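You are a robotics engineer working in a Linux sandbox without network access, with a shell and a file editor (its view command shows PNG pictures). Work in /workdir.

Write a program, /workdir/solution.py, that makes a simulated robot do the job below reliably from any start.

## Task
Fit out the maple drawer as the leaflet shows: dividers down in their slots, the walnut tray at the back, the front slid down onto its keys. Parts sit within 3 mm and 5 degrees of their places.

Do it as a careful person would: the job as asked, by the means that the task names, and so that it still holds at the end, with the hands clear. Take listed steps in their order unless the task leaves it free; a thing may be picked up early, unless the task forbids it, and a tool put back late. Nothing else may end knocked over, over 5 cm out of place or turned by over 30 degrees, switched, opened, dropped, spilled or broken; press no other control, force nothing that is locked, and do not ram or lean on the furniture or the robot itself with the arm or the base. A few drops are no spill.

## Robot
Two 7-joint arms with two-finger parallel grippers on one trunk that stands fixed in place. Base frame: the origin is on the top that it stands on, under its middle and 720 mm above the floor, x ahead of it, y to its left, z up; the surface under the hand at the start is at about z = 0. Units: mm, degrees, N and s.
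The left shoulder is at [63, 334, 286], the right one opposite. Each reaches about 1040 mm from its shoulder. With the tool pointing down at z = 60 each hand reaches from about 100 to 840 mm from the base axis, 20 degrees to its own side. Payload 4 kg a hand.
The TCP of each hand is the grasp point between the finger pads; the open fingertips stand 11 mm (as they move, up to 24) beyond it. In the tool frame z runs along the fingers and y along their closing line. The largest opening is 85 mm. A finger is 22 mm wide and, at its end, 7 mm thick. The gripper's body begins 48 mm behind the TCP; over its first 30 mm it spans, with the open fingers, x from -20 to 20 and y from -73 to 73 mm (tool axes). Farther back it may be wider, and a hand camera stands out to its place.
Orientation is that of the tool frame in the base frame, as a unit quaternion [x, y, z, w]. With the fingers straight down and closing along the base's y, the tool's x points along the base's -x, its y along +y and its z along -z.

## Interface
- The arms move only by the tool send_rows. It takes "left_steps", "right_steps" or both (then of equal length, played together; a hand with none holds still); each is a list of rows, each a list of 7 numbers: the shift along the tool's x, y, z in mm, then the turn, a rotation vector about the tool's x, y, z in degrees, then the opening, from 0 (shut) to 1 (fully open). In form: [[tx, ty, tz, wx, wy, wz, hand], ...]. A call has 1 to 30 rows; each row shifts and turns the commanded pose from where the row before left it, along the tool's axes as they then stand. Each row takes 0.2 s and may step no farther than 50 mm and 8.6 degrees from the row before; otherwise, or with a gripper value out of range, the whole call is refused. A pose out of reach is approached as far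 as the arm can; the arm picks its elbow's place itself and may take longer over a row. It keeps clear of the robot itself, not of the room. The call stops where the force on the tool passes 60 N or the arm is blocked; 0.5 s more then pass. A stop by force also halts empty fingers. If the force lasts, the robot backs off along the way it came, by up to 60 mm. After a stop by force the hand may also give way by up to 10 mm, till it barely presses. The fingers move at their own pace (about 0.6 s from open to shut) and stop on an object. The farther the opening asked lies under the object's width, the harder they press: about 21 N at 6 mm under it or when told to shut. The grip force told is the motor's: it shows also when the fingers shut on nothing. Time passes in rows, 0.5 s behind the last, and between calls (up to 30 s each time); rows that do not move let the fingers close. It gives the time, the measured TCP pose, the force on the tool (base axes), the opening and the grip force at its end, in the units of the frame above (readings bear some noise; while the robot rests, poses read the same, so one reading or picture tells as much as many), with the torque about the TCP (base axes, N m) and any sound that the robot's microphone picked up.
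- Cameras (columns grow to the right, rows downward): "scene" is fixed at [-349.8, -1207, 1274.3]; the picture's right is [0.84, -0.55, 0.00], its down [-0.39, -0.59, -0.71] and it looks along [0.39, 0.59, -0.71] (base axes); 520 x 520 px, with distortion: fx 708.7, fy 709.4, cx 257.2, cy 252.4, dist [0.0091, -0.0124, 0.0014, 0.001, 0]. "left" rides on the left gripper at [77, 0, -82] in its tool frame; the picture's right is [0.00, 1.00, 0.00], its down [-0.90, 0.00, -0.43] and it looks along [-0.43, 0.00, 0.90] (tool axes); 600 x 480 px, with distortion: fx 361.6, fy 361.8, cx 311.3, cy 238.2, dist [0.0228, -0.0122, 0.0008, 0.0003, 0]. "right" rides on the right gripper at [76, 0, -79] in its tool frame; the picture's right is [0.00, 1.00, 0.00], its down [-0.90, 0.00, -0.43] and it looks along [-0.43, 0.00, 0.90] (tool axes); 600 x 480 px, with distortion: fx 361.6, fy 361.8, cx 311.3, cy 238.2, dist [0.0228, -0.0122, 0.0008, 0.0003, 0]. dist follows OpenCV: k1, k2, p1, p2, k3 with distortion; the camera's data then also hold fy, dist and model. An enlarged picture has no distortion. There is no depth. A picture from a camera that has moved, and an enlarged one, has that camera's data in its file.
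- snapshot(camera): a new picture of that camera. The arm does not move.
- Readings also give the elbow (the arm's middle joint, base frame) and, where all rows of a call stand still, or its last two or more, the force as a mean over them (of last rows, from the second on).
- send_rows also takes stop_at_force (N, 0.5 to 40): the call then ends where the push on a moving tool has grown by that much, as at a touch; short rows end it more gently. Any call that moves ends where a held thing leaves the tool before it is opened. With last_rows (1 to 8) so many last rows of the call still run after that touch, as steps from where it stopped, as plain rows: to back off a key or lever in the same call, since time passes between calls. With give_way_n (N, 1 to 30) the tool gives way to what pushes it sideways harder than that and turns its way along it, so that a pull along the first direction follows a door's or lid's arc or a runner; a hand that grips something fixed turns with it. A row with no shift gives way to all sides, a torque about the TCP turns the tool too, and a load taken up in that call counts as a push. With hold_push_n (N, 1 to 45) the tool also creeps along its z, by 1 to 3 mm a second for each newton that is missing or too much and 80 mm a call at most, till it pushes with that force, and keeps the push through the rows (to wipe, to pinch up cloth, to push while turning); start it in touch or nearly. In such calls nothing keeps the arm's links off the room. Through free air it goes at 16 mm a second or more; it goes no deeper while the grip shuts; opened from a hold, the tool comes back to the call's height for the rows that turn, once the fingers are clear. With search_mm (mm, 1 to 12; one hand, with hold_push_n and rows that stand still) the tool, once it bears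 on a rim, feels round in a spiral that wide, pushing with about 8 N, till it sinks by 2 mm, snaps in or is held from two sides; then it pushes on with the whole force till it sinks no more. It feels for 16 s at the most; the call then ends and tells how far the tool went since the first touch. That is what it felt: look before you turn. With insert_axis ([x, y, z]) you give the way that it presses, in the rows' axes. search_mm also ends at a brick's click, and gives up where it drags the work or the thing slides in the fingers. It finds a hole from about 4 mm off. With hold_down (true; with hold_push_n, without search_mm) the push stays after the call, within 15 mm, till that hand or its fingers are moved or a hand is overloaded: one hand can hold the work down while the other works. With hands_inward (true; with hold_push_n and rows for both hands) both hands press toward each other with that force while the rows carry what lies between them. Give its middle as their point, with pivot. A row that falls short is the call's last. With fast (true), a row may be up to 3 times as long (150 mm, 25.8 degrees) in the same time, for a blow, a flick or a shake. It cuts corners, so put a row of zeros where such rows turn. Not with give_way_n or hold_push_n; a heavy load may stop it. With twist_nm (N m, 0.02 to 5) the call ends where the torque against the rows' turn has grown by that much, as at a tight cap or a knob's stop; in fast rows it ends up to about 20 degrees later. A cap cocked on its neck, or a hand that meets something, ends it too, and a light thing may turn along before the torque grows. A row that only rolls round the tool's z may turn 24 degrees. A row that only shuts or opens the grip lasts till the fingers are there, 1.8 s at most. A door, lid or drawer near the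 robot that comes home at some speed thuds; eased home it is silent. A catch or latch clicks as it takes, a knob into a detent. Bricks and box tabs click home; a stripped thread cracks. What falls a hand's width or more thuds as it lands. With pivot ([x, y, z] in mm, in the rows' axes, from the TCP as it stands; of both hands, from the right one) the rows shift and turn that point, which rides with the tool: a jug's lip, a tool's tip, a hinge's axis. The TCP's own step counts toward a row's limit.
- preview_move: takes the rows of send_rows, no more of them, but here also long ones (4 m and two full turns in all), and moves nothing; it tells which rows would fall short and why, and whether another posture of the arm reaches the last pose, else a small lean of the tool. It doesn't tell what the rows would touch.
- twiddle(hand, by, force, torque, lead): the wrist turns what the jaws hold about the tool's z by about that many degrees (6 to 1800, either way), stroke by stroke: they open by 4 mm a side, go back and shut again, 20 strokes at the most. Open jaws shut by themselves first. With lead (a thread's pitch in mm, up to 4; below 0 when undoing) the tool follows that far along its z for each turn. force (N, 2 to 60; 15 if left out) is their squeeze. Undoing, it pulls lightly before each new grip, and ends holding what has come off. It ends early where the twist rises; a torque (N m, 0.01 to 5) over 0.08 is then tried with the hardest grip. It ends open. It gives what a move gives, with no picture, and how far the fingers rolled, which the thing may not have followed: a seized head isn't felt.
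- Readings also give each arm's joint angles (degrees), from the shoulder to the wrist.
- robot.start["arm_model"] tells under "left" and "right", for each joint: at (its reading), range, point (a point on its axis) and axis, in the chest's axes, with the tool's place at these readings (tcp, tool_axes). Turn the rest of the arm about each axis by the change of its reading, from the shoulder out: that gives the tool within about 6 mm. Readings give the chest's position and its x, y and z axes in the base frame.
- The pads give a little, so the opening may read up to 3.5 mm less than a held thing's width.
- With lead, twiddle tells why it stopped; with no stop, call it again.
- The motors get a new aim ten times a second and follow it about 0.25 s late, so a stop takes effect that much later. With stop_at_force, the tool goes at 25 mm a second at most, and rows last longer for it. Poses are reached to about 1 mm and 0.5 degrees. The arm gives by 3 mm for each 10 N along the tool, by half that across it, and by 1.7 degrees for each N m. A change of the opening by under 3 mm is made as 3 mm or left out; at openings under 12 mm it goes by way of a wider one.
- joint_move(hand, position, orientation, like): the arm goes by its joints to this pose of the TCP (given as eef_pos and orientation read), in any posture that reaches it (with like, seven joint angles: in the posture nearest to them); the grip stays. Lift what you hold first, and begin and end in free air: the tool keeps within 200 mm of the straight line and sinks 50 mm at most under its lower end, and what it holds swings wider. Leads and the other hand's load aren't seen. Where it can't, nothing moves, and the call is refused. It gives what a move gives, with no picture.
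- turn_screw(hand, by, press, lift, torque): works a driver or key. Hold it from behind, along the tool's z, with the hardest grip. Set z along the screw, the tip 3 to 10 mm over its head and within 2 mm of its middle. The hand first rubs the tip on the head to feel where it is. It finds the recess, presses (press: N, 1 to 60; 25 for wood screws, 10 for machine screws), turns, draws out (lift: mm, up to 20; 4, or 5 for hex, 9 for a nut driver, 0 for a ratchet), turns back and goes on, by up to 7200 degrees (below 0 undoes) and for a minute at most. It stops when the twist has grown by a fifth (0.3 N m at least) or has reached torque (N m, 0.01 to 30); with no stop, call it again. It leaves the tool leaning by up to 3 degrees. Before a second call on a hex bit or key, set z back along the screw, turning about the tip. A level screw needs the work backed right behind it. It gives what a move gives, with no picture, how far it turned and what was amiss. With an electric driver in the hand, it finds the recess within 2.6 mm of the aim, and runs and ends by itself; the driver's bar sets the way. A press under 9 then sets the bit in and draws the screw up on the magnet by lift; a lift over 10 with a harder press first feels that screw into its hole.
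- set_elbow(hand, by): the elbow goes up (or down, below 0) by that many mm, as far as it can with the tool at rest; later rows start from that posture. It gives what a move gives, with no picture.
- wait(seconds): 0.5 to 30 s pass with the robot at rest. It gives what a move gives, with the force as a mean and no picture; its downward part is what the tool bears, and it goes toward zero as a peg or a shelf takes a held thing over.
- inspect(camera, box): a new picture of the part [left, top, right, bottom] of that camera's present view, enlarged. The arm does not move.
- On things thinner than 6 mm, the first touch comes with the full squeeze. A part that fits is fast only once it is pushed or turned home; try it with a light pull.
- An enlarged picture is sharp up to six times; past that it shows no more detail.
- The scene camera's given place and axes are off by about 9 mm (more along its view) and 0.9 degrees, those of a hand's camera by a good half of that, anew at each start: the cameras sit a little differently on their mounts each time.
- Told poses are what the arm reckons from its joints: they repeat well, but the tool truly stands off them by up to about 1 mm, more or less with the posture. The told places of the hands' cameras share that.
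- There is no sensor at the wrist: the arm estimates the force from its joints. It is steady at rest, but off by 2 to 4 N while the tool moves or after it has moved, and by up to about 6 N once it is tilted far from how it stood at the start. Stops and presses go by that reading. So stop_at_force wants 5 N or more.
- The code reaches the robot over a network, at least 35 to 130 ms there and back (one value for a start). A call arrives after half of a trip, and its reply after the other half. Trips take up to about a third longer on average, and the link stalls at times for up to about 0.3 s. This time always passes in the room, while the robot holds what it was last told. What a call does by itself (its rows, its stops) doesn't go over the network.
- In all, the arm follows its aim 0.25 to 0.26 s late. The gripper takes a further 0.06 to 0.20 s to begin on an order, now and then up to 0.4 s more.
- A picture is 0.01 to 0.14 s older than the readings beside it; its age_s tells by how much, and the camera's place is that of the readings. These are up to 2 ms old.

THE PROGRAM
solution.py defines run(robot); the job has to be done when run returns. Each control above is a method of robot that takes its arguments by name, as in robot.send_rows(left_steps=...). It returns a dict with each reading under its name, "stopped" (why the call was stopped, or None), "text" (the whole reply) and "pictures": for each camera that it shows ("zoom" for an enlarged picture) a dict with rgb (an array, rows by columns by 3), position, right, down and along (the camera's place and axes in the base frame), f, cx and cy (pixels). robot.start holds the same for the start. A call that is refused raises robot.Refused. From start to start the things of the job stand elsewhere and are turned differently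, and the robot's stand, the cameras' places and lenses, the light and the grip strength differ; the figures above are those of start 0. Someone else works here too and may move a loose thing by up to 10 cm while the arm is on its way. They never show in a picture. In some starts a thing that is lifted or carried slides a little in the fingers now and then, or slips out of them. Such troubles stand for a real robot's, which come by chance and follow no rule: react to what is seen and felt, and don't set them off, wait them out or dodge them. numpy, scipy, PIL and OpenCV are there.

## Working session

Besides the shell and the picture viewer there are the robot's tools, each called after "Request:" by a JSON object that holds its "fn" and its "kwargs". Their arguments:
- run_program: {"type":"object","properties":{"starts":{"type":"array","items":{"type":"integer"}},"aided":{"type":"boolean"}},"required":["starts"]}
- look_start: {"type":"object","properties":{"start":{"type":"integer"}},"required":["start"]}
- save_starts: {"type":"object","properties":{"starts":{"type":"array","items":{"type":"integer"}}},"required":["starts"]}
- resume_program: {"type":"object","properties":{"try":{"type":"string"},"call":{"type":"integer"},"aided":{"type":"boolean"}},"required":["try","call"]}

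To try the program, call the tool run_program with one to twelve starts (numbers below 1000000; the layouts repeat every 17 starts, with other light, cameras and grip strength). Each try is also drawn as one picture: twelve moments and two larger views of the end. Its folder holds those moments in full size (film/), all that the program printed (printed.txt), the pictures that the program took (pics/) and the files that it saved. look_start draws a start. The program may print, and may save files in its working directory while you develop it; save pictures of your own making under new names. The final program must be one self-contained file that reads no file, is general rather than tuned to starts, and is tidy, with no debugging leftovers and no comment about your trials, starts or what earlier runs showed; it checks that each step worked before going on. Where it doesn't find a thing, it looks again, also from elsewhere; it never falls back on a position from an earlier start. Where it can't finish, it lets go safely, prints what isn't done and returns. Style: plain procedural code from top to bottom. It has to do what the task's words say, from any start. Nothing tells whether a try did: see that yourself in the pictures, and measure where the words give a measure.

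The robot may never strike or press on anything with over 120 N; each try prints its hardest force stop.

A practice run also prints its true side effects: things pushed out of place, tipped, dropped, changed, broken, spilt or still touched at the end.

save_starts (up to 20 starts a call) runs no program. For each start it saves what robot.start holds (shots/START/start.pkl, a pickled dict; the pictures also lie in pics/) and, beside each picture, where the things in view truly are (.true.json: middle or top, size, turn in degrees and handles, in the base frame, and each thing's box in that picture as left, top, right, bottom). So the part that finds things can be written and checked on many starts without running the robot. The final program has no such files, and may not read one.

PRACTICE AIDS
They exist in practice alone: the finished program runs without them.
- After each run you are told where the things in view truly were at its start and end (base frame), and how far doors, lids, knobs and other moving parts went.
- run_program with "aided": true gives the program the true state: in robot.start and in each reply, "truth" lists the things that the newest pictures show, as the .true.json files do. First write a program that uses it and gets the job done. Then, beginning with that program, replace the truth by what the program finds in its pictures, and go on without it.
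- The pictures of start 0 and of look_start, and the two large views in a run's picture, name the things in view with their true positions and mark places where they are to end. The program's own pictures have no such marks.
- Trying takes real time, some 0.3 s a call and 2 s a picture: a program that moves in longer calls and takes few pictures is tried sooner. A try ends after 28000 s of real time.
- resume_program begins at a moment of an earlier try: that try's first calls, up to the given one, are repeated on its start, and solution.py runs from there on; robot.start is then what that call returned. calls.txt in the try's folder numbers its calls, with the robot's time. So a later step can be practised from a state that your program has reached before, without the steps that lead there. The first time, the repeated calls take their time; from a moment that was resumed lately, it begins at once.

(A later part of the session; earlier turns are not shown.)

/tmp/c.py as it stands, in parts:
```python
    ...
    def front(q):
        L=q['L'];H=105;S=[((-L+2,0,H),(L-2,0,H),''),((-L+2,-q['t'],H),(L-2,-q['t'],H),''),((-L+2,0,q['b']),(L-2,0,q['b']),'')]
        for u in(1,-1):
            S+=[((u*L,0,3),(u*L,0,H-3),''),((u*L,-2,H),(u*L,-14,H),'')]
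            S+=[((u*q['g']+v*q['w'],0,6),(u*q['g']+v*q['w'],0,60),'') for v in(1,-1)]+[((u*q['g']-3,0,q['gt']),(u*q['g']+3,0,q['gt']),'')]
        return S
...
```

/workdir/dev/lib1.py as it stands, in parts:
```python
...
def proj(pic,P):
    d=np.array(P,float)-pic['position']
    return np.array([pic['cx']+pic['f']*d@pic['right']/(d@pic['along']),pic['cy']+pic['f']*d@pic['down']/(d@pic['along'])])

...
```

```bash
mkdir -p /workdir/src; cd /workdir; cat > src/a_geometry.py <<'E'
"""Fit out the maple drawer: dividers, tray, slats and front. Units: mm, degrees, N.

Poses are 4 x 4 matrices in the base frame. Every part has its origin in the middle
of its top and its x along its length; the keys of the box are on its -y side.
"""
from types import SimpleNamespace

import cv2
import numpy as np
from numpy.linalg import inv, norm
from scipy import fft
from scipy.optimize import least_squares
from scipy.spatial.transform import Rotation


# ---------------------------------------------------------------- poses

def frame(turn, place):
    pose = np.eye(4)
    pose[:3, :3] = turn
    pose[:3, 3] = place
    return pose


def shift(x=0.0, y=0.0, z=0.0, rx=0.0, ry=0.0, rz=0.0):
    """The pose made of a shift and a rotation vector."""
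    return frame(Rotation.from_rotvec([rx, ry, rz], degrees=True).as_matrix(), [x, y, z])


def numbers(pose):
    """The shift and the rotation vector of a pose."""
    return np.r_[pose[:3, 3], Rotation.from_matrix(pose[:3, :3]).as_rotvec(degrees=True)]


def carry(pose, points):
    return np.asarray(points, float) @ pose[:3, :3].T + pose[:3, 3]


def wrap(angle):
    return (angle + 180) % 360 - 180


def yaw_of(pose):
    return np.degrees(np.arctan2(-pose[0, 1], pose[1, 1]))


def level(pose, z=None):
    """The same place and heading, without any tilt."""
    return shift(pose[0, 3], pose[1, 3], pose[2, 3] if z is None else z, rz=yaw_of(pose))


HALF_TURN = shift(rz=180)
DOWN = shift(ry=180)
MOUNT = shift(76.8, 0, -81, ry=-25.5) @ shift(rz=90)


# ---------------------------------------------------------------- the parts of the kit

def make_shape(lines, blocks, step):
    """A shape is points along its edges, their directions, and the blocks that it fills."""
    points, ways = [], []
    for start, end in np.array(lines, float):
        count = max(2, round(norm(end - start) / step))
        points += [start + (end - start) * (k + 0.5) / count for k in range(count)]
        ways += [(end - start) / norm(end - start)] * count
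    blocks = np.array(blocks, float)
    return SimpleNamespace(points=np.array(points), ways=np.array(ways), blocks=blocks,
                           size=blocks[:, 1].max(0) - blocks[:, 0].min(0))


def stretches(half, cuts, margin):
    """What is left of -half..half between the 7 mm wide cuts."""
    ends = [-half + margin] + [c + s * (3.5 + margin) for c in cuts for s in (-1, 1)] + [half - margin]
    return list(zip(ends[::2], ends[1::2]))


def tub_shape(length, width, height, wall, floor, slots_x, slots_y):
    """An open box with upright slots in its walls."""
    lines, blocks = [], []
    for along, across, slots, order in ((length / 2, width / 2, slots_x, [0, 1, 2]),
                                        (width / 2, length / 2, slots_y, [1, 0, 2])):
        for side in (-1, 1):
            outer, inner, low = side * across, side * (across - wall), floor - height
            found = [((2 - along, outer, 0), (along - 2, outer, 0))]
            for a, b in stretches(along - wall, slots, 1.5):
                found += [((a, inner, z), (b, inner, z)) for z in (0, low)]
            for edge in [c + s for c in slots for s in (-3.5, 3.5)]:
                found.append(((edge, inner, -2), (edge, inner, low + 3)))
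            lines += [np.array(line)[:, order] for line in found]
            blocks.append(np.sort(np.array([(-along, inner, -height), (along, outer, 0)])[:, order], 0))
    return make_shape(lines, blocks, 6)


def plate_shape(length, height, notches_up=(), notches_down=(), tabs=()):
    """A 6 mm board with chamfered corners, notches, and tabs at the ends named."""
    half, lines = length / 2, []
    for y in (-3, 3):
        lines += [((a, y, 0), (b, y, 0)) for a, b in stretches(half, notches_up, 2.5)]
        lines += [((a, y, -height), (b, y, -height))
                  for a, b in stretches(half - 6 * bool(tabs), notches_down, 3)]
        for cuts, top in ((notches_up, -2), (notches_down, -20)):
            lines += [((c + s, y, top), (c + s, y, top - 17)) for c in cuts for s in (-3.5, 3.5)]
        for end in (-1, 1):
            foot = end * (half - 6.5 * (end in tabs))
            lines += [((end * half, y, -2), (end * half, y, 1 - height / 2)),
                      ((foot, y, -1 - height / 2), (foot, y, 2 - height))]
    for x in [-half, half] + [c + s for c in notches_up for s in (-3.5, 3.5)]:
        lines.append(((x, -2, -2), (x, 2, -2)))
    return make_shape(lines, [((-half, -3, -height), (half, 3, 0))], 4)


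def front_shape():
    """The drawer front: the knob is on its -y side, the two grooves are in its back."""
    lines = [((-153, y, z), (153, y, z)) for y in (-8, 8) for z in (0, -105)]
    lines += [((x, y, -2), (x, y, -103)) for x in (-155, 155) for y in (-8, 8)]
    lines += [((x, -6, 0), (x, 6, 0)) for x in (-155, 155)]
    lines += [((c + s, 8, -37), (c + s, 8, -101)) for c in (-90, 90) for s in (-4.8, 4.8)]
    return make_shape(lines, [((-155, -8, -105), (155, 8, 0)), ((-12, -32, -65), (12, -8, -40))], 6)


def group_shape(members):
    """Several shapes as one; members are (shape, pose) without any turn."""
    return SimpleNamespace(points=np.vstack([s.points + p[:3, 3] for s, p in members]),
                           ways=np.vstack([s.ways for s, p in members]),
                           blocks=np.vstack([s.blocks + p[:3, 3] for s, p in members]))


SHAPES = {
    'box': tub_shape(300, 250, 85, 12, 9, (-46, 46), (-47, 12, 64)),
    'tray': tub_shape(273, 104, 33, 8, 5, (-65.75, 0, 65.75), ()),
    'long': plate_shape(233, 40, notches_up=(-70, -47, 12, 64)),
    'cross': plate_shape(283, 40, notches_down=(-46, 46)),
    'middle': plate_shape(98, 40, tabs=(-1, 1)),
    'side': plate_shape(98, 40, tabs=(-1,)),
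    'slat': plate_shape(95, 28),
    'front': front_shape(),
}

# What each rack holds, slot by slot, about the middle of the dividers' tops.
RACKS = [
    [(kind, shift(y=45 * k - 67.5)) for k, kind in enumerate(['long', 'cross'] * 2)],
    [(kind, shift(y=43 * k - 107.5, z=-12 * (kind == 'slat')))
     for k, kind in enumerate(['side', 'middle', 'side'] + ['slat'] * 3)],
]
E
cat > src/b_vision.py <<'E'


# ---------------------------------------------------------------- seeing

def make_view(picture):
    """A picture without distortion, with the told pose of the hand that took it."""
    lens = np.array([[picture['f'], 0, picture['cx']],
                     [0, picture.get('fy', picture['f']), picture['cy']], [0, 0, 1]])
    image = np.sqrt(picture['rgb'].astype(np.float32) + 8)
    if picture.get('dist') is not None:
        maps = cv2.initUndistortRectifyMap(lens, np.array(picture['dist'], float), None, lens,
                                           image.shape[1::-1], cv2.CV_32FC1)
        image = cv2.remap(image, *maps, cv2.INTER_CUBIC, borderMode=cv2.BORDER_REPLICATE)
    axes = Rotation.from_matrix(np.stack([picture[k] for k in ('right', 'down', 'along')], 1))
    eye = frame(axes.as_matrix(), picture['position'])
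    return SimpleNamespace(image=image, lens=lens, eye=eye, hand=eye @ inv(MOUNT), blockers=[],
                           field=edge_field(image, 0.8))


def edge_field(image, blur):
    """For each pixel, how clear an edge it lies on, times (cos, sin) of twice its direction."""
    image = cv2.GaussianBlur(image, (0, 0), blur)
    gx, gy = cv2.Sobel(image, cv2.CV_32F, 1, 0), cv2.Sobel(image, cv2.CV_32F, 0, 1)
    field = np.dstack([(gx * gx - gy * gy).sum(2), (2 * gx * gy).sum(2)])
    power = norm(field, axis=2)
    floor = 6 * np.median(power[power > 0]) + 0.5 * cv2.GaussianBlur(power, (0, 0), 2.5)
    return field / (power + floor)[..., None]


def pixels(view, seen):
    """Where points, given in the camera's frame, lie in its picture."""
    depth = np.maximum(seen[..., 2:], 1)
    return seen[..., :2] / depth * view.lens.diagonal()[:2] + view.lens[:2, 2]


def behind(blocks, eye, points):
    """Which points the blocks hide from the eye; all in the blocks' frame."""
    ray = eye - points
    ray[np.abs(ray) < 1e-9] = 1e-9
    low = (blocks[:, None, 0] + 0.2 - points) / ray
    high = (blocks[:, None, 1] - 0.2 - points) / ray
    enter, leave = np.minimum(low, high).max(2), np.maximum(low, high).min(2)
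    return ((leave > np.maximum(enter, 0)) & (enter < 1)).any(0)


def in_sight(view, shape, pose, others):
    """The shape's edge points and directions that the view can show."""
    seen = carry(inv(view.eye) @ pose, shape.points)
    spot = pixels(view, seen)
    good = (seen[:, 2] > 20) & (spot > 6).all(1) & (spot < np.array(view.image.shape[1::-1]) - 7).all(1)
    for blocks, place in [(shape.blocks, pose)] + view.blockers + list(others):
        good &= ~behind(blocks, (inv(place) @ view.eye)[:3, 3], carry(inv(place) @ pose, shape.points))
    slant = norm(np.cross(seen, shape.ways @ (inv(view.eye) @ pose)[:3, :3].T), axis=1) / norm(seen, axis=1)
    good &= slant > 0.2
    return shape.points[good], shape.ways[good]


def projected(view, poses, points, ways):
    """Pixels of edge points for each of several poses, and the edges' unit normals there."""
    poses = (inv(view.eye) @ poses).astype(np.float32)
    turns = poses[:, :3, :3].transpose(0, 2, 1)
    seen = points.astype(np.float32) @ turns + poses[:, None, :3, 3]
    way = ways.astype(np.float32) @ turns
    run = way[..., :2] * seen[..., 2:] - seen[..., :2] * way[..., 2:]
    run /= np.sqrt((run * run).sum(2, keepdims=True)) + 1e-6
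    return pixels(view, seen), run[..., ::-1] * np.float32([-1, 1])


def agreement(sights, poses):
    """For each pose, how well the edge points in sight lie on edges of the pictures (up to 1)."""
    total, count = np.zeros(len(poses)), 0
    for view, points, ways in sights:
        if len(points):
            spot, normal = projected(view, poses, points, ways)
            field = cv2.remap(view.field, spot.astype(np.float32), None, cv2.INTER_LINEAR)
            nx, ny = normal[..., 0], normal[..., 1]
            total += (field[..., 0] * (nx * nx - ny * ny) + field[..., 1] * 2 * nx * ny).sum(1)
            count += len(points)
    return total / (count + 5)


def settle(views, shape, pose, spread, others=(), tries=600):
    """The best of many poses within about the spread (six numbers) of a guess, and its score."""
    chance = np.random.default_rng(0)
    best, width, score = np.zeros((1, 6)), np.array(spread, float), 0.0
    for _ in range(5):
        sights = [(view, *in_sight(view, shape, pose @ shift(*best[0]), others)) for view in views]
        thin = 1 + sum(len(sight[1]) for sight in sights) // 400
        sights = [(view, points[::thin], ways[::thin]) for view, points, ways in sights]
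        steps = np.vstack([best, best[chance.integers(len(best), size=tries)]
                           + chance.uniform(-1, 1, (tries, 6)) * width])
        poses = np.tile(np.eye(4), (len(steps), 1, 1))
        poses[:, :3, :3] = Rotation.from_rotvec(steps[:, 3:], degrees=True).as_matrix()
        poses[:, :3, 3] = steps[:, :3]
        scores = agreement(sights, pose @ poses)
        best, score = steps[np.argsort(-scores)[:8]], scores.max()
        width *= 0.45
        tries = max(200, tries // 2)
    return pose @ shift(*best[0]), score


def nearest_edges(view, spot, normal, reach):
    """How far along each normal the clearest edge within reach lies, and whether there is one."""
    steps = np.arange(-reach - 1.5, reach + 1.6, 0.5)
    line = spot[:, None] + steps[:, None] * normal[:, None]
    along = (normal[:, ::-1] * [1, -1])[:, None]
    profile = sum(cv2.remap(view.image, (line + k * along).astype(np.float32), None, cv2.INTER_CUBIC)
                  for k in (-2, -1, 0, 1, 2)) / 5
    slope = norm(profile[:, 2:] - profile[:, :-2], axis=2)
    left, middle, right = slope[:, :-2], slope[:, 1:-1], slope[:, 2:]
    steps = steps[2:-2]
    peaks = middle * (middle >= left) * (middle > right) * np.exp(-(steps / reach) ** 2)
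    pick = np.arange(len(spot)), peaks.argmax(1)
    bend = np.minimum(left[pick] - 2 * middle[pick] + right[pick], -1e-6)
    return steps[pick[1]] + 0.25 * (left - right)[pick] / bend, peaks[pick] > 0.2


def refine(views, shape, pose, doubt, others=(), guess=None):
    """Lay the shape's edges on those of the pictures. doubt says how far the pose may leave the guess."""
    guess = pose if guess is None else guess
    weight = 1 / np.maximum(doubt, 1e-3) ** 2
    nudges = np.array([np.eye(4)] + [shift(*row) for row in 0.2 * np.eye(6)])
    for reach in (3, 2, 1.5, 1.5):
        slopes, misses = [np.zeros((0, 6))], [np.zeros(0)]
        for view in views:
            points, ways = in_sight(view, shape, pose, others)
            if len(points):
                spot, normal = projected(view, pose @ nudges, points, ways)
                zoom = max(1.0, view.lens[0, 0] / 700)
                miss, found = nearest_edges(view, spot[0], normal[0], reach * zoom)
                slopes.append(((spot[1:] - spot[0]) * normal[0]).sum(2).T[found] / 0.2 / zoom)
                misses.append(miss[found] / zoom)
        slope, miss = np.vstack(slopes), np.concatenate(misses)
        step, away = np.zeros(6), numbers(inv(guess) @ pose)
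        for _ in range(6):
            trust = 1 / (0.4 ** 2 + (miss - slope @ step) ** 2 * (3 / reach) ** 2)
            step = np.linalg.solve((slope.T * trust) @ slope + np.diag(weight),
                                   (slope.T * trust) @ miss - weight * away)
        pose = pose @ shift(*step)
    return pose


def score_of(views, shape, pose, others=()):
    return agreement([(view, *in_sight(view, shape, pose, others)) for view in views], pose[None])[0]


def candidates(view, shape, height, count):
    """Level poses at which the outline of the shape's top shows best, anywhere in the picture."""
    cell, size = 2.5, 400
    eye, look = view.eye[:3, 3], view.eye[:3, :3] @ [0, -0.15, 1]
    corner = (eye + look * (height - eye[2]) / look[2])[:2] - cell * size / 2
    plane = np.array([[cell, 0, corner[0]], [0, cell, corner[1]], [0, 0, height], [0, 0, 1]])
    warp = view.lens @ (inv(view.eye) @ plane)[:3]
    flags = cv2.INTER_LINEAR | cv2.WARP_INVERSE_MAP
    flat = cv2.warpPerspective(cv2.GaussianBlur(view.image, (0, 0), 0.6), warp, (size, size), flags=flags)
    field = edge_field(flat, 0.7) * cv2.erode((flat[..., 0] > 0).astype(np.uint8), np.ones((7, 7)))[..., None]
    spectrum = fft.fft2(field[..., 0] + np.complex64(1j) * field[..., 1])
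    top = (shape.points[:, 2] > -13) & (shape.ways[:, 2] == 0)
    points = (shape.points[top, 0] + 1j * shape.points[top, 1]) / cell
    normals = -(shape.ways[top, 0] + 1j * shape.ways[top, 1]) ** 2
    best, heading = np.zeros((size, size), np.float32), np.zeros((size, size))
    for yaw in np.arange(0, 180, 1.5):
        turn = np.exp(1j * np.radians(yaw))
        spots = np.round(points * turn)
        stamp = np.zeros((size, size), np.complex64)
        np.add.at(stamp, (spots.imag.astype(int), spots.real.astype(int)), normals * turn ** 2)
        score = fft.ifft2(spectrum * fft.fft2(stamp).conj()).real
        heading[score > best] = yaw
        best = np.maximum(best, score)
    rows, columns = np.nonzero(best == cv2.dilate(best, np.ones((5, 5))))
    order = np.argsort(-best[rows, columns])[:count]
    return [shift(*(corner + cell * np.array([columns[k], rows[k]])), height, rz=heading[rows[k], columns[k]])
            for k in order]


def locate(views, shape, height, others=(), spread=(5, 5, 1, 0, 0, 1.5), count=8):
    """Look for an upright thing all over the pictures: its best pose and the score."""
    found = [settle([view], shape, pose @ turn, spread, others, 300)
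             for view in views for pose in candidates(view, shape, height, count)
             for turn in (np.eye(4), HALF_TURN)]
    return max(found, key=lambda entry: entry[1])
E
cat > dev/data.py <<'E'
import sys,pickle,json,glob,time,numpy as np,cv2
np.set_printoptions(precision=2,suppress=True,linewidth=200)
for f in sorted(glob.glob('/workdir/src/[ab]_*.py')): exec(compile(open(f).read(),f,'exec'))
def truth_of(k):
    T={}
    for f in glob.glob(f'/workdir/shots/{k%17}/pics/*.true.json'):
        for t in json.load(open(f))['things']: T[(t['name'],tuple(t['centre']))]=t
    return list(T.values())
def kind_of(n):
    for k in('box','tray','long','cross','middle','side','slat','front','leaflet'):
        if k in n: return k
def true_pose(t):
    k=kind_of(t['name']); P=shift(*t['centre'][:2],t['foot_top_z'][1],rz=t['yaw'])
    return P@shift(y={'box':3,'front':12}.get(k,0))
def load(d):
    S={}
    for s in pickle.load(open(d+'/shots.pkl','rb')):
        p=dict(s['pic'])
        if p['rgb'].ndim<3: p['rgb']=cv2.imdecode(p['rgb'],1)
        S[s['name']]=p
    return S
def draw(view,items,sc=1.5):
    im=np.clip(view.image**2-8,0,255).astype(np.uint8)[:,:,::-1]
    im=cv2.resize(im,None,fx=sc,fy=sc,interpolation=cv2.INTER_CUBIC)
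    for shape,pose,*o in items:
        pts,_=in_sight(view,shape,pose,o[0] if o else ())
        for u in pixels(view,carry(inv(view.eye)@pose,pts)):
            cv2.circle(im,tuple(int(round(v*16)) for v in (u+.5)*sc-.5),12,(255,0,0),-1,cv2.LINE_AA,4)
    return im
def mont(ims,name,cols=2):
    ims=[cv2.resize(i,ims[0].shape[1::-1]) for i in ims]
    while len(ims)%cols: ims.append(ims[0]*0)
    cv2.imwrite(name,np.vstack([np.hstack(ims[i:i+cols]) for i in range(0,len(ims),cols)]))
E
cat > /tmp/t1.py <<'E'
exec(open('/workdir/dev/data.py').read())
for d in sorted(glob.glob('runs/00[89]_*')):
    k=int(d.split('start')[1]); S=load(d); T=truth_of(k)
    tp=lambda kind:[true_pose(t) for t in T if kind_of(t['name'])==kind]
    t0=time.time(); out=[]
    V={n:make_view(S[n]) for n in S if n[0]=='S'}
    def rep(name,res,P):
        p,s=res; e=numbers(inv(P)@level(p,P[2,3]))
        out.append(f'{name} {s:.2f} {np.hypot(e[0],e[1]):4.0f} {e[5]:5.0f}')
    sp=(6,6,12,0,0,1.5)
    rep('box',locate([V['S1']],SHAPES['box'],85,spread=sp),tp('box')[0])
    G=group_shape([(SHAPES[a],b) for a,b in RACKS[0]])
    l=min(tp('long'),key=lambda p:p[1,3])
    rep('rack',locate([V['S1']],G,46,spread=sp),l@shift(y=67.5))
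    rep('front',locate([V['S0']],SHAPES['front'],107,spread=sp),tp('front')[0])
    if '009' in d:
        rep('tray',locate([V['S3']],SHAPES['tray'],33,spread=sp),tp('tray')[0])
        G=group_shape([(SHAPES[a],b) for a,b in RACKS[1]])
        rep('rack2',locate([V['S3']],G,46,spread=sp),tp('middle')[0]@shift(y=64.5))
    print(k,' | '.join(out),f'{time.time()-t0:.1f}s',flush=True)
E
python3 /tmp/t1.py
```

```text
0 box 0.60    6    -0 | rack 0.66    6    -0 | front 0.51    6     0 1.8s
1 box 0.65    9    -0 | rack 0.63    8    -0 | front 0.60   10     0 1.8s
10 box 0.64    1    -0 | rack 0.67    2    -1 | front 0.40  283    18 1.8s
11 box 0.64   12    -0 | rack 0.64   12    -0 | front 0.57   10     0 1.8s
12 box 0.68    1    -1 | rack 0.58    2    -0 | front 0.69    3    -0 1.8s
2 box 0.66    4    -0 | rack 0.58    6    -0 | front 0.53    4   179 1.8s
3 box 0.68    4    -0 | rack 0.61    4    -0 | front 0.41    6   180 1.8s
5 box 0.55    4    -0 | rack 0.64    4     0 | front 0.55    6    -0 1.7s
6 box 0.67    6     0 | rack 0.63    6    -0 | front 0.58    4   180 1.8s
7 box 0.63    4     0 | rack 0.60    4     0 | front 0.52    3     0 1.8s
8 box 0.62    5    -0 | rack 0.59    3    -0 | front 0.54    6    -0 1.8s
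9 box 0.63    7     1 | rack 0.57    6     0 | front 0.51    7     0 1.8s
13 box 0.64    6     0 | rack 0.61    6    -0 | front 0.31  184    28 | tray 0.56    7     0 | rack2 0.55    9     0 2.9s
14 box 0.55    9    -0 | rack 0.55    8    -0 | front 0.49    8   180 | tray 0.59    5    -0 | rack2 0.51    5     0 3.0s
15 box 0.64   17     0 | rack 0.58   15    -1 | front 0.61   14   179 | tray 0.60    8   180 | rack2 0.52    7     1 3.0s
16 box 0.69    6     0 | rack 0.61    5    -0 | front 0.54   20    -0 | tray 0.52    4   180 | rack2 0.54    4     0 2.9s
17 box 0.63    4    -0 | rack 0.64    5    -0 | front 0.60    5    -0 | tray 0.63    6   179 | rack2 0.46    7    -0 3.1s
18 box 0.62    5    -0 | rack 0.59    6     0 | front 0.55    5     0 | tray 0.65   12     1 | rack2 0.45   12     1 3.1s
26 box 0.66    2     1 | rack 0.54    2     1 | front 0.61    1     1 | tray 0.51    7   180 | rack2 0.48    5    -0 3.0s
4 box 0.65   10    -0 | rack 0.62   12    -0 | front 0.39   21   180 | tray 0.64   10  -180 | rack2 0.52   10     1 3.1s
```

```bash
cd /workdir; cat > /tmp/t2.py <<'E'
exec(open('/workdir/dev/data.py').read())
def gripper(o):
    b=[((-38,-40,-160),(38,40,-48))]
    for s in(-1,1):
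        for x,y0,y1,z0,z1 in((12,o/2-1,o/2+14,-15,25),(20,o/2-5,o/2+36,-40,-13)):
            b.append(((-x,min(s*y0,s*y1),z0),(x,max(s*y0,s*y1),z1)))
    return np.array(b,float)
BOX=SHAPES['box']
def calib(views,box):
    seen=[]
    X=np.eye(4)
    told=[v.eye.copy() for v in views]
    corners=np.array([(x,y,z) for x in(-150,150) for y in(-125,125) for z in(0,-40)])
    sc=[]
    for v in views:
        p,s=settle([v],BOX,box,(20,20,14,1,1,2),tries=3000)
        p,s=settle([v],BOX,p,(4,4,6,1.5,1.5,.7))
        p=refine([v],BOX,p,(20,20,20,3,3,3)); sc.append(score_of([v],BOX,p))
        seen.append(inv(v.eye)@p)
    def f(u): 
        return np.concatenate([(carry(e@shift(*u[:6])@s,corners)-carry(box@shift(*u[6:]),corners)).ravel()*300/s[2,3] for e,s in zip(told,seen)]+[u[:3]/20,u[3:6]/2,u[8:11]*[.3,2,2]])
    r=least_squares(f,np.zeros(12),loss='soft_l1',f_scale=.4)
    return shift(*r.x[:6]),box@shift(*r.x[6:]),np.sqrt((r.fun[:-9].reshape(len(views),-1)**2).mean(1)),sc
ims=[];OUT={}
for d in sorted(glob.glob('runs/00[89]_*')):
    k=int(d.split('start')[1]); S=load(d); T=truth_of(k)
    tp=lambda kind:[true_pose(t) for t in T if kind_of(t['name'])==kind]
    for names,rk in((['S1','L0','L1','L2'],'rackL'),(['S2','R0','R1','R2'],'rackR'))[:1+('009' in d)]:
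        V=[make_view(S[n]) for n in names]
        for v in V: v.blockers=[(gripper(85),v.hand)]
        t0=time.time()
        b,s=locate(V[:1],BOX,85,spread=(6,6,12,0,0,1.5))
        X,B,res,sc=calib(V,level(b,85))
        OUT[k,rk]=X,B
        print(k,rk[-1],numbers(X),numbers(inv(tp('box')[0])@B),res,np.array(sc),f'{time.time()-t0:.1f}')
pickle.dump(OUT,open('/tmp/cal.pkl','wb'))
E
python3 /tmp/t2.py; cat shots/*/pics/*true.json | grep -o '"name": "[a-z ]*"' | sort | uniq -c
```

```text
0 L [-0.    3.31 -6.16 -0.41  0.16  0.24] [ 0.69  0.5  -0.07  0.03  0.1  -0.15] [0.11 0.1  0.11 0.03] [0.62 0.66 0.65 0.68] 1.5
1 L [ 6.68 -3.53  1.98  0.35 -0.33 -0.08] [-0.48 -1.05  0.02 -0.01 -0.02 -0.49] [0.28 0.09 0.1  0.08] [0.66 0.67 0.67 0.67] 1.3
10 L [-3.06  1.79 -1.79 -0.02  0.22 -0.27] [-1.74 -1.37 -0.11 -0.    0.02  0.02] [0.23 0.06 0.15 0.12] [0.63 0.67 0.65 0.66] 1.5
11 L [ 0.1  -3.56 -4.23  0.59 -0.48 -0.14] [ 1.25  0.15  0.14  0.07  0.11 -0.56] [0.18 0.06 0.11 0.11] [0.69 0.65 0.64 0.66] 1.4
12 L [ 1.03  1.85 -9.27 -0.25 -0.21 -0.24] [-0.48 -1.52 -0.55 -0.01 -0.07 -0.48] [0.14 0.09 0.1  0.12] [0.69 0.68 0.66 0.68] 1.5
2 L [ 0.87 -1.18  4.1  -0.43  0.23 -0.14] [ 0.62 -0.02 -0.4   0.09  0.02 -0.29] [0.25 0.13 0.07 0.06] [0.66 0.67 0.66 0.63] 1.5
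3 L [ -1.67   0.27 -11.51   0.11  -0.12   0.16] [ 0.79  0.08  0.    0.15  0.03 -0.56] [0.25 0.03 0.14 0.09] [0.68 0.67 0.66 0.66] 1.5
5 L [ 3.51 -1.49  7.45 -0.12 -0.34  0.47] [-0.94  0.54  1.45  0.13  0.16 -0.75] [0.52 0.16 0.18 0.12] [0.69 0.68 0.66 0.66] 1.3
6 L [-2.5  -2.3  -0.28 -0.27 -0.22 -0.14] [-1.04  1.24  0.65  0.12  0.2   0.19] [0.23 0.05 0.08 0.11] [0.68 0.66 0.67 0.66] 1.4
7 L [ 0.04  1.81  0.65 -0.12 -0.31  0.59] [ 0.79 -0.65 -1.14  0.13  0.19 -0.33] [0.53 0.14 0.1  0.09] [0.63 0.66 0.66 0.67] 1.4
8 L [ 2.53 -0.99 -7.7   0.15 -0.42 -0.09] [ 1.17 -0.72 -1.    0.44 -0.26 -0.48] [0.47 0.12 0.3  0.42] [0.61 0.64 0.63 0.62] 1.4
9 L [4.72 2.1  1.08 0.32 0.11 0.63] [ 0.54 -0.01  0.28 -0.03 -0.    0.05] [0.22 0.07 0.06 0.06] [0.66 0.67 0.67 0.64] 1.4
13 L [-0.63  1.26  3.04 -0.08 -0.08  0.15] [-0.94  1.8   0.49  0.11  0.2   0.02] [0.15 0.1  0.19 0.13] [0.64 0.65 0.65 0.66] 1.4
13 R [ -0.28   2.36 -10.75   0.38  -0.81  -0.15] [-0.48 -0.52 -0.99 -0.    0.22  0.57] [0.22 0.34 0.24 0.06] [0.65 0.69 0.67 0.66] 1.5
14 L [ 5.03 -0.82 -5.88  0.05  0.24 -0.19] [ 0.99 -0.27 -2.16  0.09  0.15 -0.11] [0.23 0.08 0.18 0.04] [0.58 0.67 0.66 0.65] 1.4
14 R [-1.67  1.77  5.78 -0.01  0.47 -0.07] [-0.83 -0.63 -2.21  0.03  0.13 -0.13] [0.1  0.05 0.13 0.06] [0.7  0.69 0.68 0.67] 1.3
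15 L [ 3.28 -2.67  0.79  1.03  0.24 -0.36] [-0.37 -2.39 -0.65  0.02 -0.05  0.36] [0.21 0.13 0.18 0.05] [0.65 0.67 0.66 0.66] 1.4
15 R [-4.74  0.63 -4.38  0.44 -0.05  0.22] [-0.68  0.09 -2.58 -0.   -0.09  0.67] [0.21 0.06 0.11 0.05] [0.67 0.66 0.65 0.66] 1.5
16 L [ 2.37  5.61 -0.03  0.56  0.2  -0.43] [-0.96 -1.56 -0.31 -0.01  0.04  0.47] [0.15 0.06 0.13 0.08] [0.7  0.69 0.68 0.67] 1.5
16 R [ 2.08 -0.46 -5.85 -0.23  0.14 -0.2 ] [-0.51  0.02  0.27  0.07  0.06  0.66] [0.11 0.2  0.16 0.08] [0.64 0.66 0.65 0.65] 1.5
17 L [-1.06 -4.87  0.7  -0.55  0.21  0.19] [-2.11  0.88  1.78  0.21  0.21 -0.29] [0.33 0.22 0.19 0.16] [0.65 0.65 0.65 0.66] 1.3
17 R [3.14 1.93 9.59 0.07 0.15 0.23] [ 0.62  1.1  -2.21  0.15  0.1  -0.7 ] [0.23 0.12 0.16 0.18] [0.58 0.61 0.63 0.63] 1.5
18 L [ 1.55  1.48  5.45  0.29 -0.87  0.13] [-1.01  0.27 -0.37  0.15 -0.08 -0.65] [0.52 0.07 0.23 0.12] [0.62 0.61 0.61 0.61] 1.4
18 R [-0.72 -0.64  2.19 -0.8  -0.8   0.73] [ 0.08 -0.08 -1.1   0.16  0.   -0.8 ] [0.25 0.13 0.13 0.24] [0.61 0.67 0.64 0.65] 1.5
26 L [-2.19  2.99  0.48  0.36  0.07  0.85] [-0.25 -0.98 -0.02  0.03 -0.09  0.1 ] [0.35 0.07 0.1  0.2 ] [0.68 0.65 0.65 0.65] 1.4
26 R [ 5.14  1.52 -0.68 -0.14 -0.12 -0.38] [-0.92  0.6  -0.15  0.2  -0.04  0.66] [0.28 0.16 0.26 0.23] [0.61 0.6  0.61 0.63] 1.4
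4 L [ 1.99  5.26 10.71 -0.14  0.36  0.02] [ 0.03 -0.03 -0.3  -0.15  0.06 -0.01] [0.34 0.15 0.1  0.08] [0.65 0.64 0.65 0.66] 1.5
4 R [ 2.76 -0.84  0.27  0.28  0.65  0.56] [-1.41 -1.   -0.14 -0.03  0.12  0.43] [0.13 0.13 0.29 0.03] [0.64 0.65 0.66 0.65] 1.5
    102 "name": "cross divider"
     51 "name": "drawer leaflet"
    102 "name": "long divider"
     51 "name": "maple drawer box"
     51 "name": "middle divider"
     51 "name": "sage drawer front"
    102 "name": "side divider"
    153 "name": "walnut slat"
     51 "name": "walnut top tray"
```

```bash
cd /workdir; cat > /tmp/t3.py <<'E'
exec(open('/tmp/t2.py').read().split('ims=[]')[0])
CAL=pickle.load(open('/tmp/cal.pkl','rb'))
ims=[]
for (k,rk),(X,B) in CAL.items():
    S=load(glob.glob(f'runs/00[89]_start{k}')[0]); T=truth_of(k)
    tp=lambda kind:[true_pose(t) for t in T if kind_of(t['name'])==kind]
    if rk not in S: continue
    i=rk=='rackR'
    V=[make_view(S[n]) for n in(['S1','S3'][i],rk)]
    for v in V: v.blockers=[(gripper(85),v.hand)]; v.eye=v.eye@X
    G=group_shape([(SHAPES[a],b) for a,b in RACKS[i]])
    oth=[(BOX.blocks,B)]
    P,s=locate(V[:1],G,46,oth)
    P,s=settle(V,G,P,(3,3,2,0,0,1),oth)
    P=refine(V,G,P,(5,5,2,.2,.2,1),oth)
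    out=[];it=[]
    for j,(kind,off) in enumerate(RACKS[i]):
        o=oth+[(SHAPES[a].blocks,P@b) for jj,(a,b) in enumerate(RACKS[i]) if jj!=j]
        res=[]
        for kk,turn in ([('long',0),('long',180),('cross',0)] if not i else [('side',0),('side',180),('middle',0),('slat',0)]):
            g=P@shift(y=off[1,3],z=-12*(kk=='slat'),rz=turn)
            p,s=settle(V[1:],SHAPES[kk],g,(3,.7,0,0,0,.3),o,100)
            p=refine(V[1:],SHAPES[kk],p,(3,1,.3,1,.1,.5),o)
            res.append((score_of(V[1:],SHAPES[kk],p,o),kk,turn,p))
        exp=[r for r in res if r[1]==kind and r[2]==0][0]
        t=min(tp(kind),key=lambda q:norm(q[:3,3]-exp[3][:3,3]))
        out.append(f"{exp[0]:.2f}/{max(r[0] for r in res if r is not exp):.2f} {numbers(inv(P@off)@exp[3])[[0,1,5]].round(1)}")
        it.append((SHAPES[kind],exp[3],o))
    print(k,rk[-1],numbers(inv(t@inv(off))@P).round(1)[[0,1,2,5]],' '.join(out))
    if k in(13,17): ims.append(draw(V[1],it))
mont(ims,'/tmp/o.png')
E
python3 /tmp/t3.py
```

```text
0 L [-0.4 -0.6  0.  -0.1] 0.63/0.56 [ 0.2  0.1 -0. ] 0.68/0.49 [-0.3 -0.1 -0. ] 0.59/0.46 [-0. -0. -0.] 0.66/0.44 [-0.1 -0.  -0. ]
1 L [-0.9  0.8 -0.1 -0.1] 0.69/0.61 [0.6 0.  0. ] 0.70/0.51 [ 0. -0.  0.] 0.56/0.43 [-0. -0. -0.] 0.68/0.46 [-0.1  0.1 -0. ]
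10 L [-0.7  1.7 -0.8 -0.2] 0.64/0.57 [ 0.1 -0.   0. ] 0.67/0.48 [-0.2 -0.   0. ] 0.56/0.44 [-0.  -0.1  0. ] 0.62/0.38 [-0.2 -0.3  0. ]
11 L [-1.2 -1.1  0.1 -0.3] 0.58/0.54 [-0.5 -0.   0. ] 0.67/0.49 [-0.2  0.  -0. ] 0.55/0.41 [-0.1 -0.  -0.1] 0.63/0.39 [0.1 0.  0. ]
12 L [-1.   0.3 -1.4 -0.1] 0.61/0.55 [ 0.2  0.  -0. ] 0.71/0.53 [0.1 0.  0. ] 0.57/0.45 [-0.3  0.  -0. ] 0.68/0.45 [-0.2 -0.1 -0. ]
2 L [ 0.8 -0.1 -0.8 -0.1] 0.59/0.53 [-0.  0. -0.] 0.68/0.52 [-0.4  0.  -0. ] 0.57/0.49 [ 0.3 -0.   0. ] 0.67/0.45 [-0.1  0.   0. ]
3 L [ 0.1 -0.2 -0.4 -0.2] 0.62/0.54 [ 0.6  0.  -0. ] 0.69/0.52 [-0.1  0.   0. ] 0.59/0.47 [-0.1 -0.1  0. ] 0.65/0.42 [-0.3 -0.1 -0. ]
5 L [ 1.7 -0.9  0.6 -0.5] 0.60/0.54 [ 0.2 -0.1  0. ] 0.67/0.51 [-0.2 -0.1 -0. ] 0.57/0.42 [-0.1  0.   0. ] 0.63/0.40 [-0.  -0.2  0. ]
6 L [ 0.6 -1.1  0.1 -0.3] 0.56/0.49 [ 0.3 -0.  -0. ] 0.69/0.52 [-0.1 -0.   0. ] 0.56/0.48 [-0.1  0.1 -0.1] 0.67/0.46 [-0.  0.  0.]
7 L [-0.6  0.7 -2.1 -0.5] 0.54/0.45 [2.  0.  0.1] 0.67/0.52 [-0.9  0.  -0. ] 0.58/0.46 [-0.2 -0.1  0.1] 0.66/0.43 [-0.  -0.1  0. ]
8 L [ 0.6 -0.4 -1.9 -0.3] 0.57/0.54 [-0.1  0.  -0. ] 0.66/0.50 [-0.3  0.3 -0.1] 0.53/0.45 [-0.4 -0.3  0. ] 0.64/0.42 [-0.7 -0.5 -0. ]
9 L [ 0.8  0.  -0.3 -0.2] 0.63/0.58 [0.6 0.  0. ] 0.71/0.54 [-0.1  0.  -0. ] 0.58/0.49 [-0.1  0.1  0. ] 0.71/0.49 [-0.1  0.1 -0. ]
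13 L [ 1.5 -1.1 -0.  -0.4] 0.60/0.52 [0.6 0.  0. ] 0.67/0.51 [-0.4  0.1  0. ] 0.56/0.45 [-0.1 -0.1  0. ] 0.66/0.45 [ 0.  -0.1  0. ]
13 R [-0.8  0.7 -0.8  0.1] 0.58/0.53 [-0.   0.1  0.1] 0.59/0.55 [ 0.3 -0.1  0. ] 0.59/0.55 [-0.2 -0.1 -0. ] 0.53/0.52 [-0.2 -0.1 -0.1] 0.59/0.44 [ 1.7 -0.4 -0.1] 0.63/0.58 [-0.  -0.5 -0. ]
14 L [-1.3 -0.  -2.7  0. ] 0.58/0.52 [0.5 0.1 0. ] 0.70/0.49 [ 0.3 -0.   0. ] 0.54/0.46 [ 0.3 -0.   0.1] 0.66/0.45 [-0.1 -0.3 -0. ]
14 R [-0.4 -0.1 -2.5  0. ] 0.57/0.52 [0.1 0.1 0. ] 0.59/0.56 [ 0.1 -0.  -0.1] 0.59/0.55 [ 0.  -0.1  0. ] 0.59/0.54 [-0.2 -0.1 -0. ] 0.63/0.43 [-5.  -0.2  0.1] 0.63/0.52 [ 0.2 -0.1  0.1]
15 L [-1.7  0.  -1.5 -0.2] 0.61/0.55 [ 0.5 -0.1 -0. ] 0.71/0.54 [-0.3 -0.1 -0. ] 0.57/0.48 [-0.  -0.2  0. ] 0.69/0.46 [-0.2 -0.2 -0.1]
15 R [-0.1 -0.2 -2.6  0.1] 0.57/0.52 [0.  0.1 0. ] 0.55/0.52 [-0.2 -0.  -0.1] 0.58/0.56 [-0.1  0.   0.1] 0.50/0.50 [-0.1 -0.1  0. ] 0.47/0.44 [-0.2  0.1 -0. ] 0.68/0.52 [-3.5 -0.   0.1]
16 L [-1.4  1.  -0.9  0. ] 0.61/0.56 [ 0.6 -0.1  0. ] 0.70/0.53 [-0.1  0.  -0. ] 0.60/0.50 [-0.  0.  0.] 0.69/0.45 [ 0.3 -0.1  0. ]
16 R [-0.8  1.   0.2  0.2] 0.59/0.55 [-0.  0.  0.] 0.57/0.54 [ 0.  -0.1 -0. ] 0.61/0.57 [-0.2  0.2  0.1] 0.53/0.49 [ 0.2 -0.1 -0.1] 0.58/0.39 [1.8 0.  0. ] 0.63/0.57 [-3.  -0.1 -0.1]
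17 L [ 2.1 -1.5  0.9 -0.2] 0.62/0.54 [ 0.6 -0.  -0. ] 0.67/0.49 [-0.1  0.1 -0. ] 0.60/0.47 [-0.1 -0.1 -0. ] 0.63/0.40 [-0. -0. -0.]
17 R [ 0.9 -1.5 -3.  -0.7] 0.55/0.50 [0.1 0.4 0. ] 0.53/0.51 [ 0.1  0.  -0.1] 0.57/0.54 [-0.2  0.1  0. ] 0.55/0.50 [-0.1  0.2 -0. ] 0.61/0.42 [ 0.  -0.1 -0.1] 0.56/0.54 [1.6 0.  0.1]
18 L [ 0.4  1.3 -0.1 -0.3] 0.58/0.51 [1.3 0.1 0. ] 0.65/0.49 [-0.6 -0.  -0. ] 0.57/0.44 [-0.1 -0.4 -0. ] 0.57/0.38 [-0.3 -0.3 -0.1]
18 R [-0.2  0.1 -2.1 -0.4] 0.59/0.55 [0.  0.2 0. ] 0.57/0.55 [ 0.1 -0.1 -0.2] 0.58/0.54 [-0.  -0.   0.1] 0.58/0.52 [-0.1  0.1  0.1] 0.49/0.45 [0.1 0.1 0.1] 0.60/0.50 [1.7 0.  0.2]
26 L [-0.2 -0.9 -0.5 -0.2] 0.71/0.68 [1.1 0.  0.1] 0.66/0.50 [-0.4  0.   0. ] 0.52/0.44 [-0.2  0.1 -0. ] 0.68/0.47 [-0.3 -0.1 -0. ]
26 R [-1.2 -0.3 -0.9  0.3] 0.57/0.52 [ 0.3 -0.1  0. ] 0.53/0.51 [0.4 0.2 0. ] 0.58/0.54 [-0.1 -0.   0.1] 0.48/0.45 [-0.9  0.2  0.2] 0.62/0.38 [-0.  -0.2 -0.3] 0.55/0.51 [-0.1 -0.1 -0. ]
4 L [ 0.8  0.5 -0.5 -0.4] 0.63/0.58 [2.  0.1 0. ] 0.68/0.53 [-0.2 -0.1 -0. ] 0.55/0.42 [ 0.  -0.1 -0. ] 0.65/0.42 [-0.3 -0.  -0. ]
4 R [ 0.4 -0.7 -0.7  0.1] 0.61/0.57 [ 0.1  0.1 -0.1] 0.59/0.57 [ 0.1 -0.1 -0. ] 0.60/0.56 [-0.1  0.  -0. ] 0.61/0.53 [-0.1  0.   0.1] 0.48/0.44 [-0.1 -0.1 -0. ] 0.60/0.57 [ 1.6 -0.  -0.1]
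```

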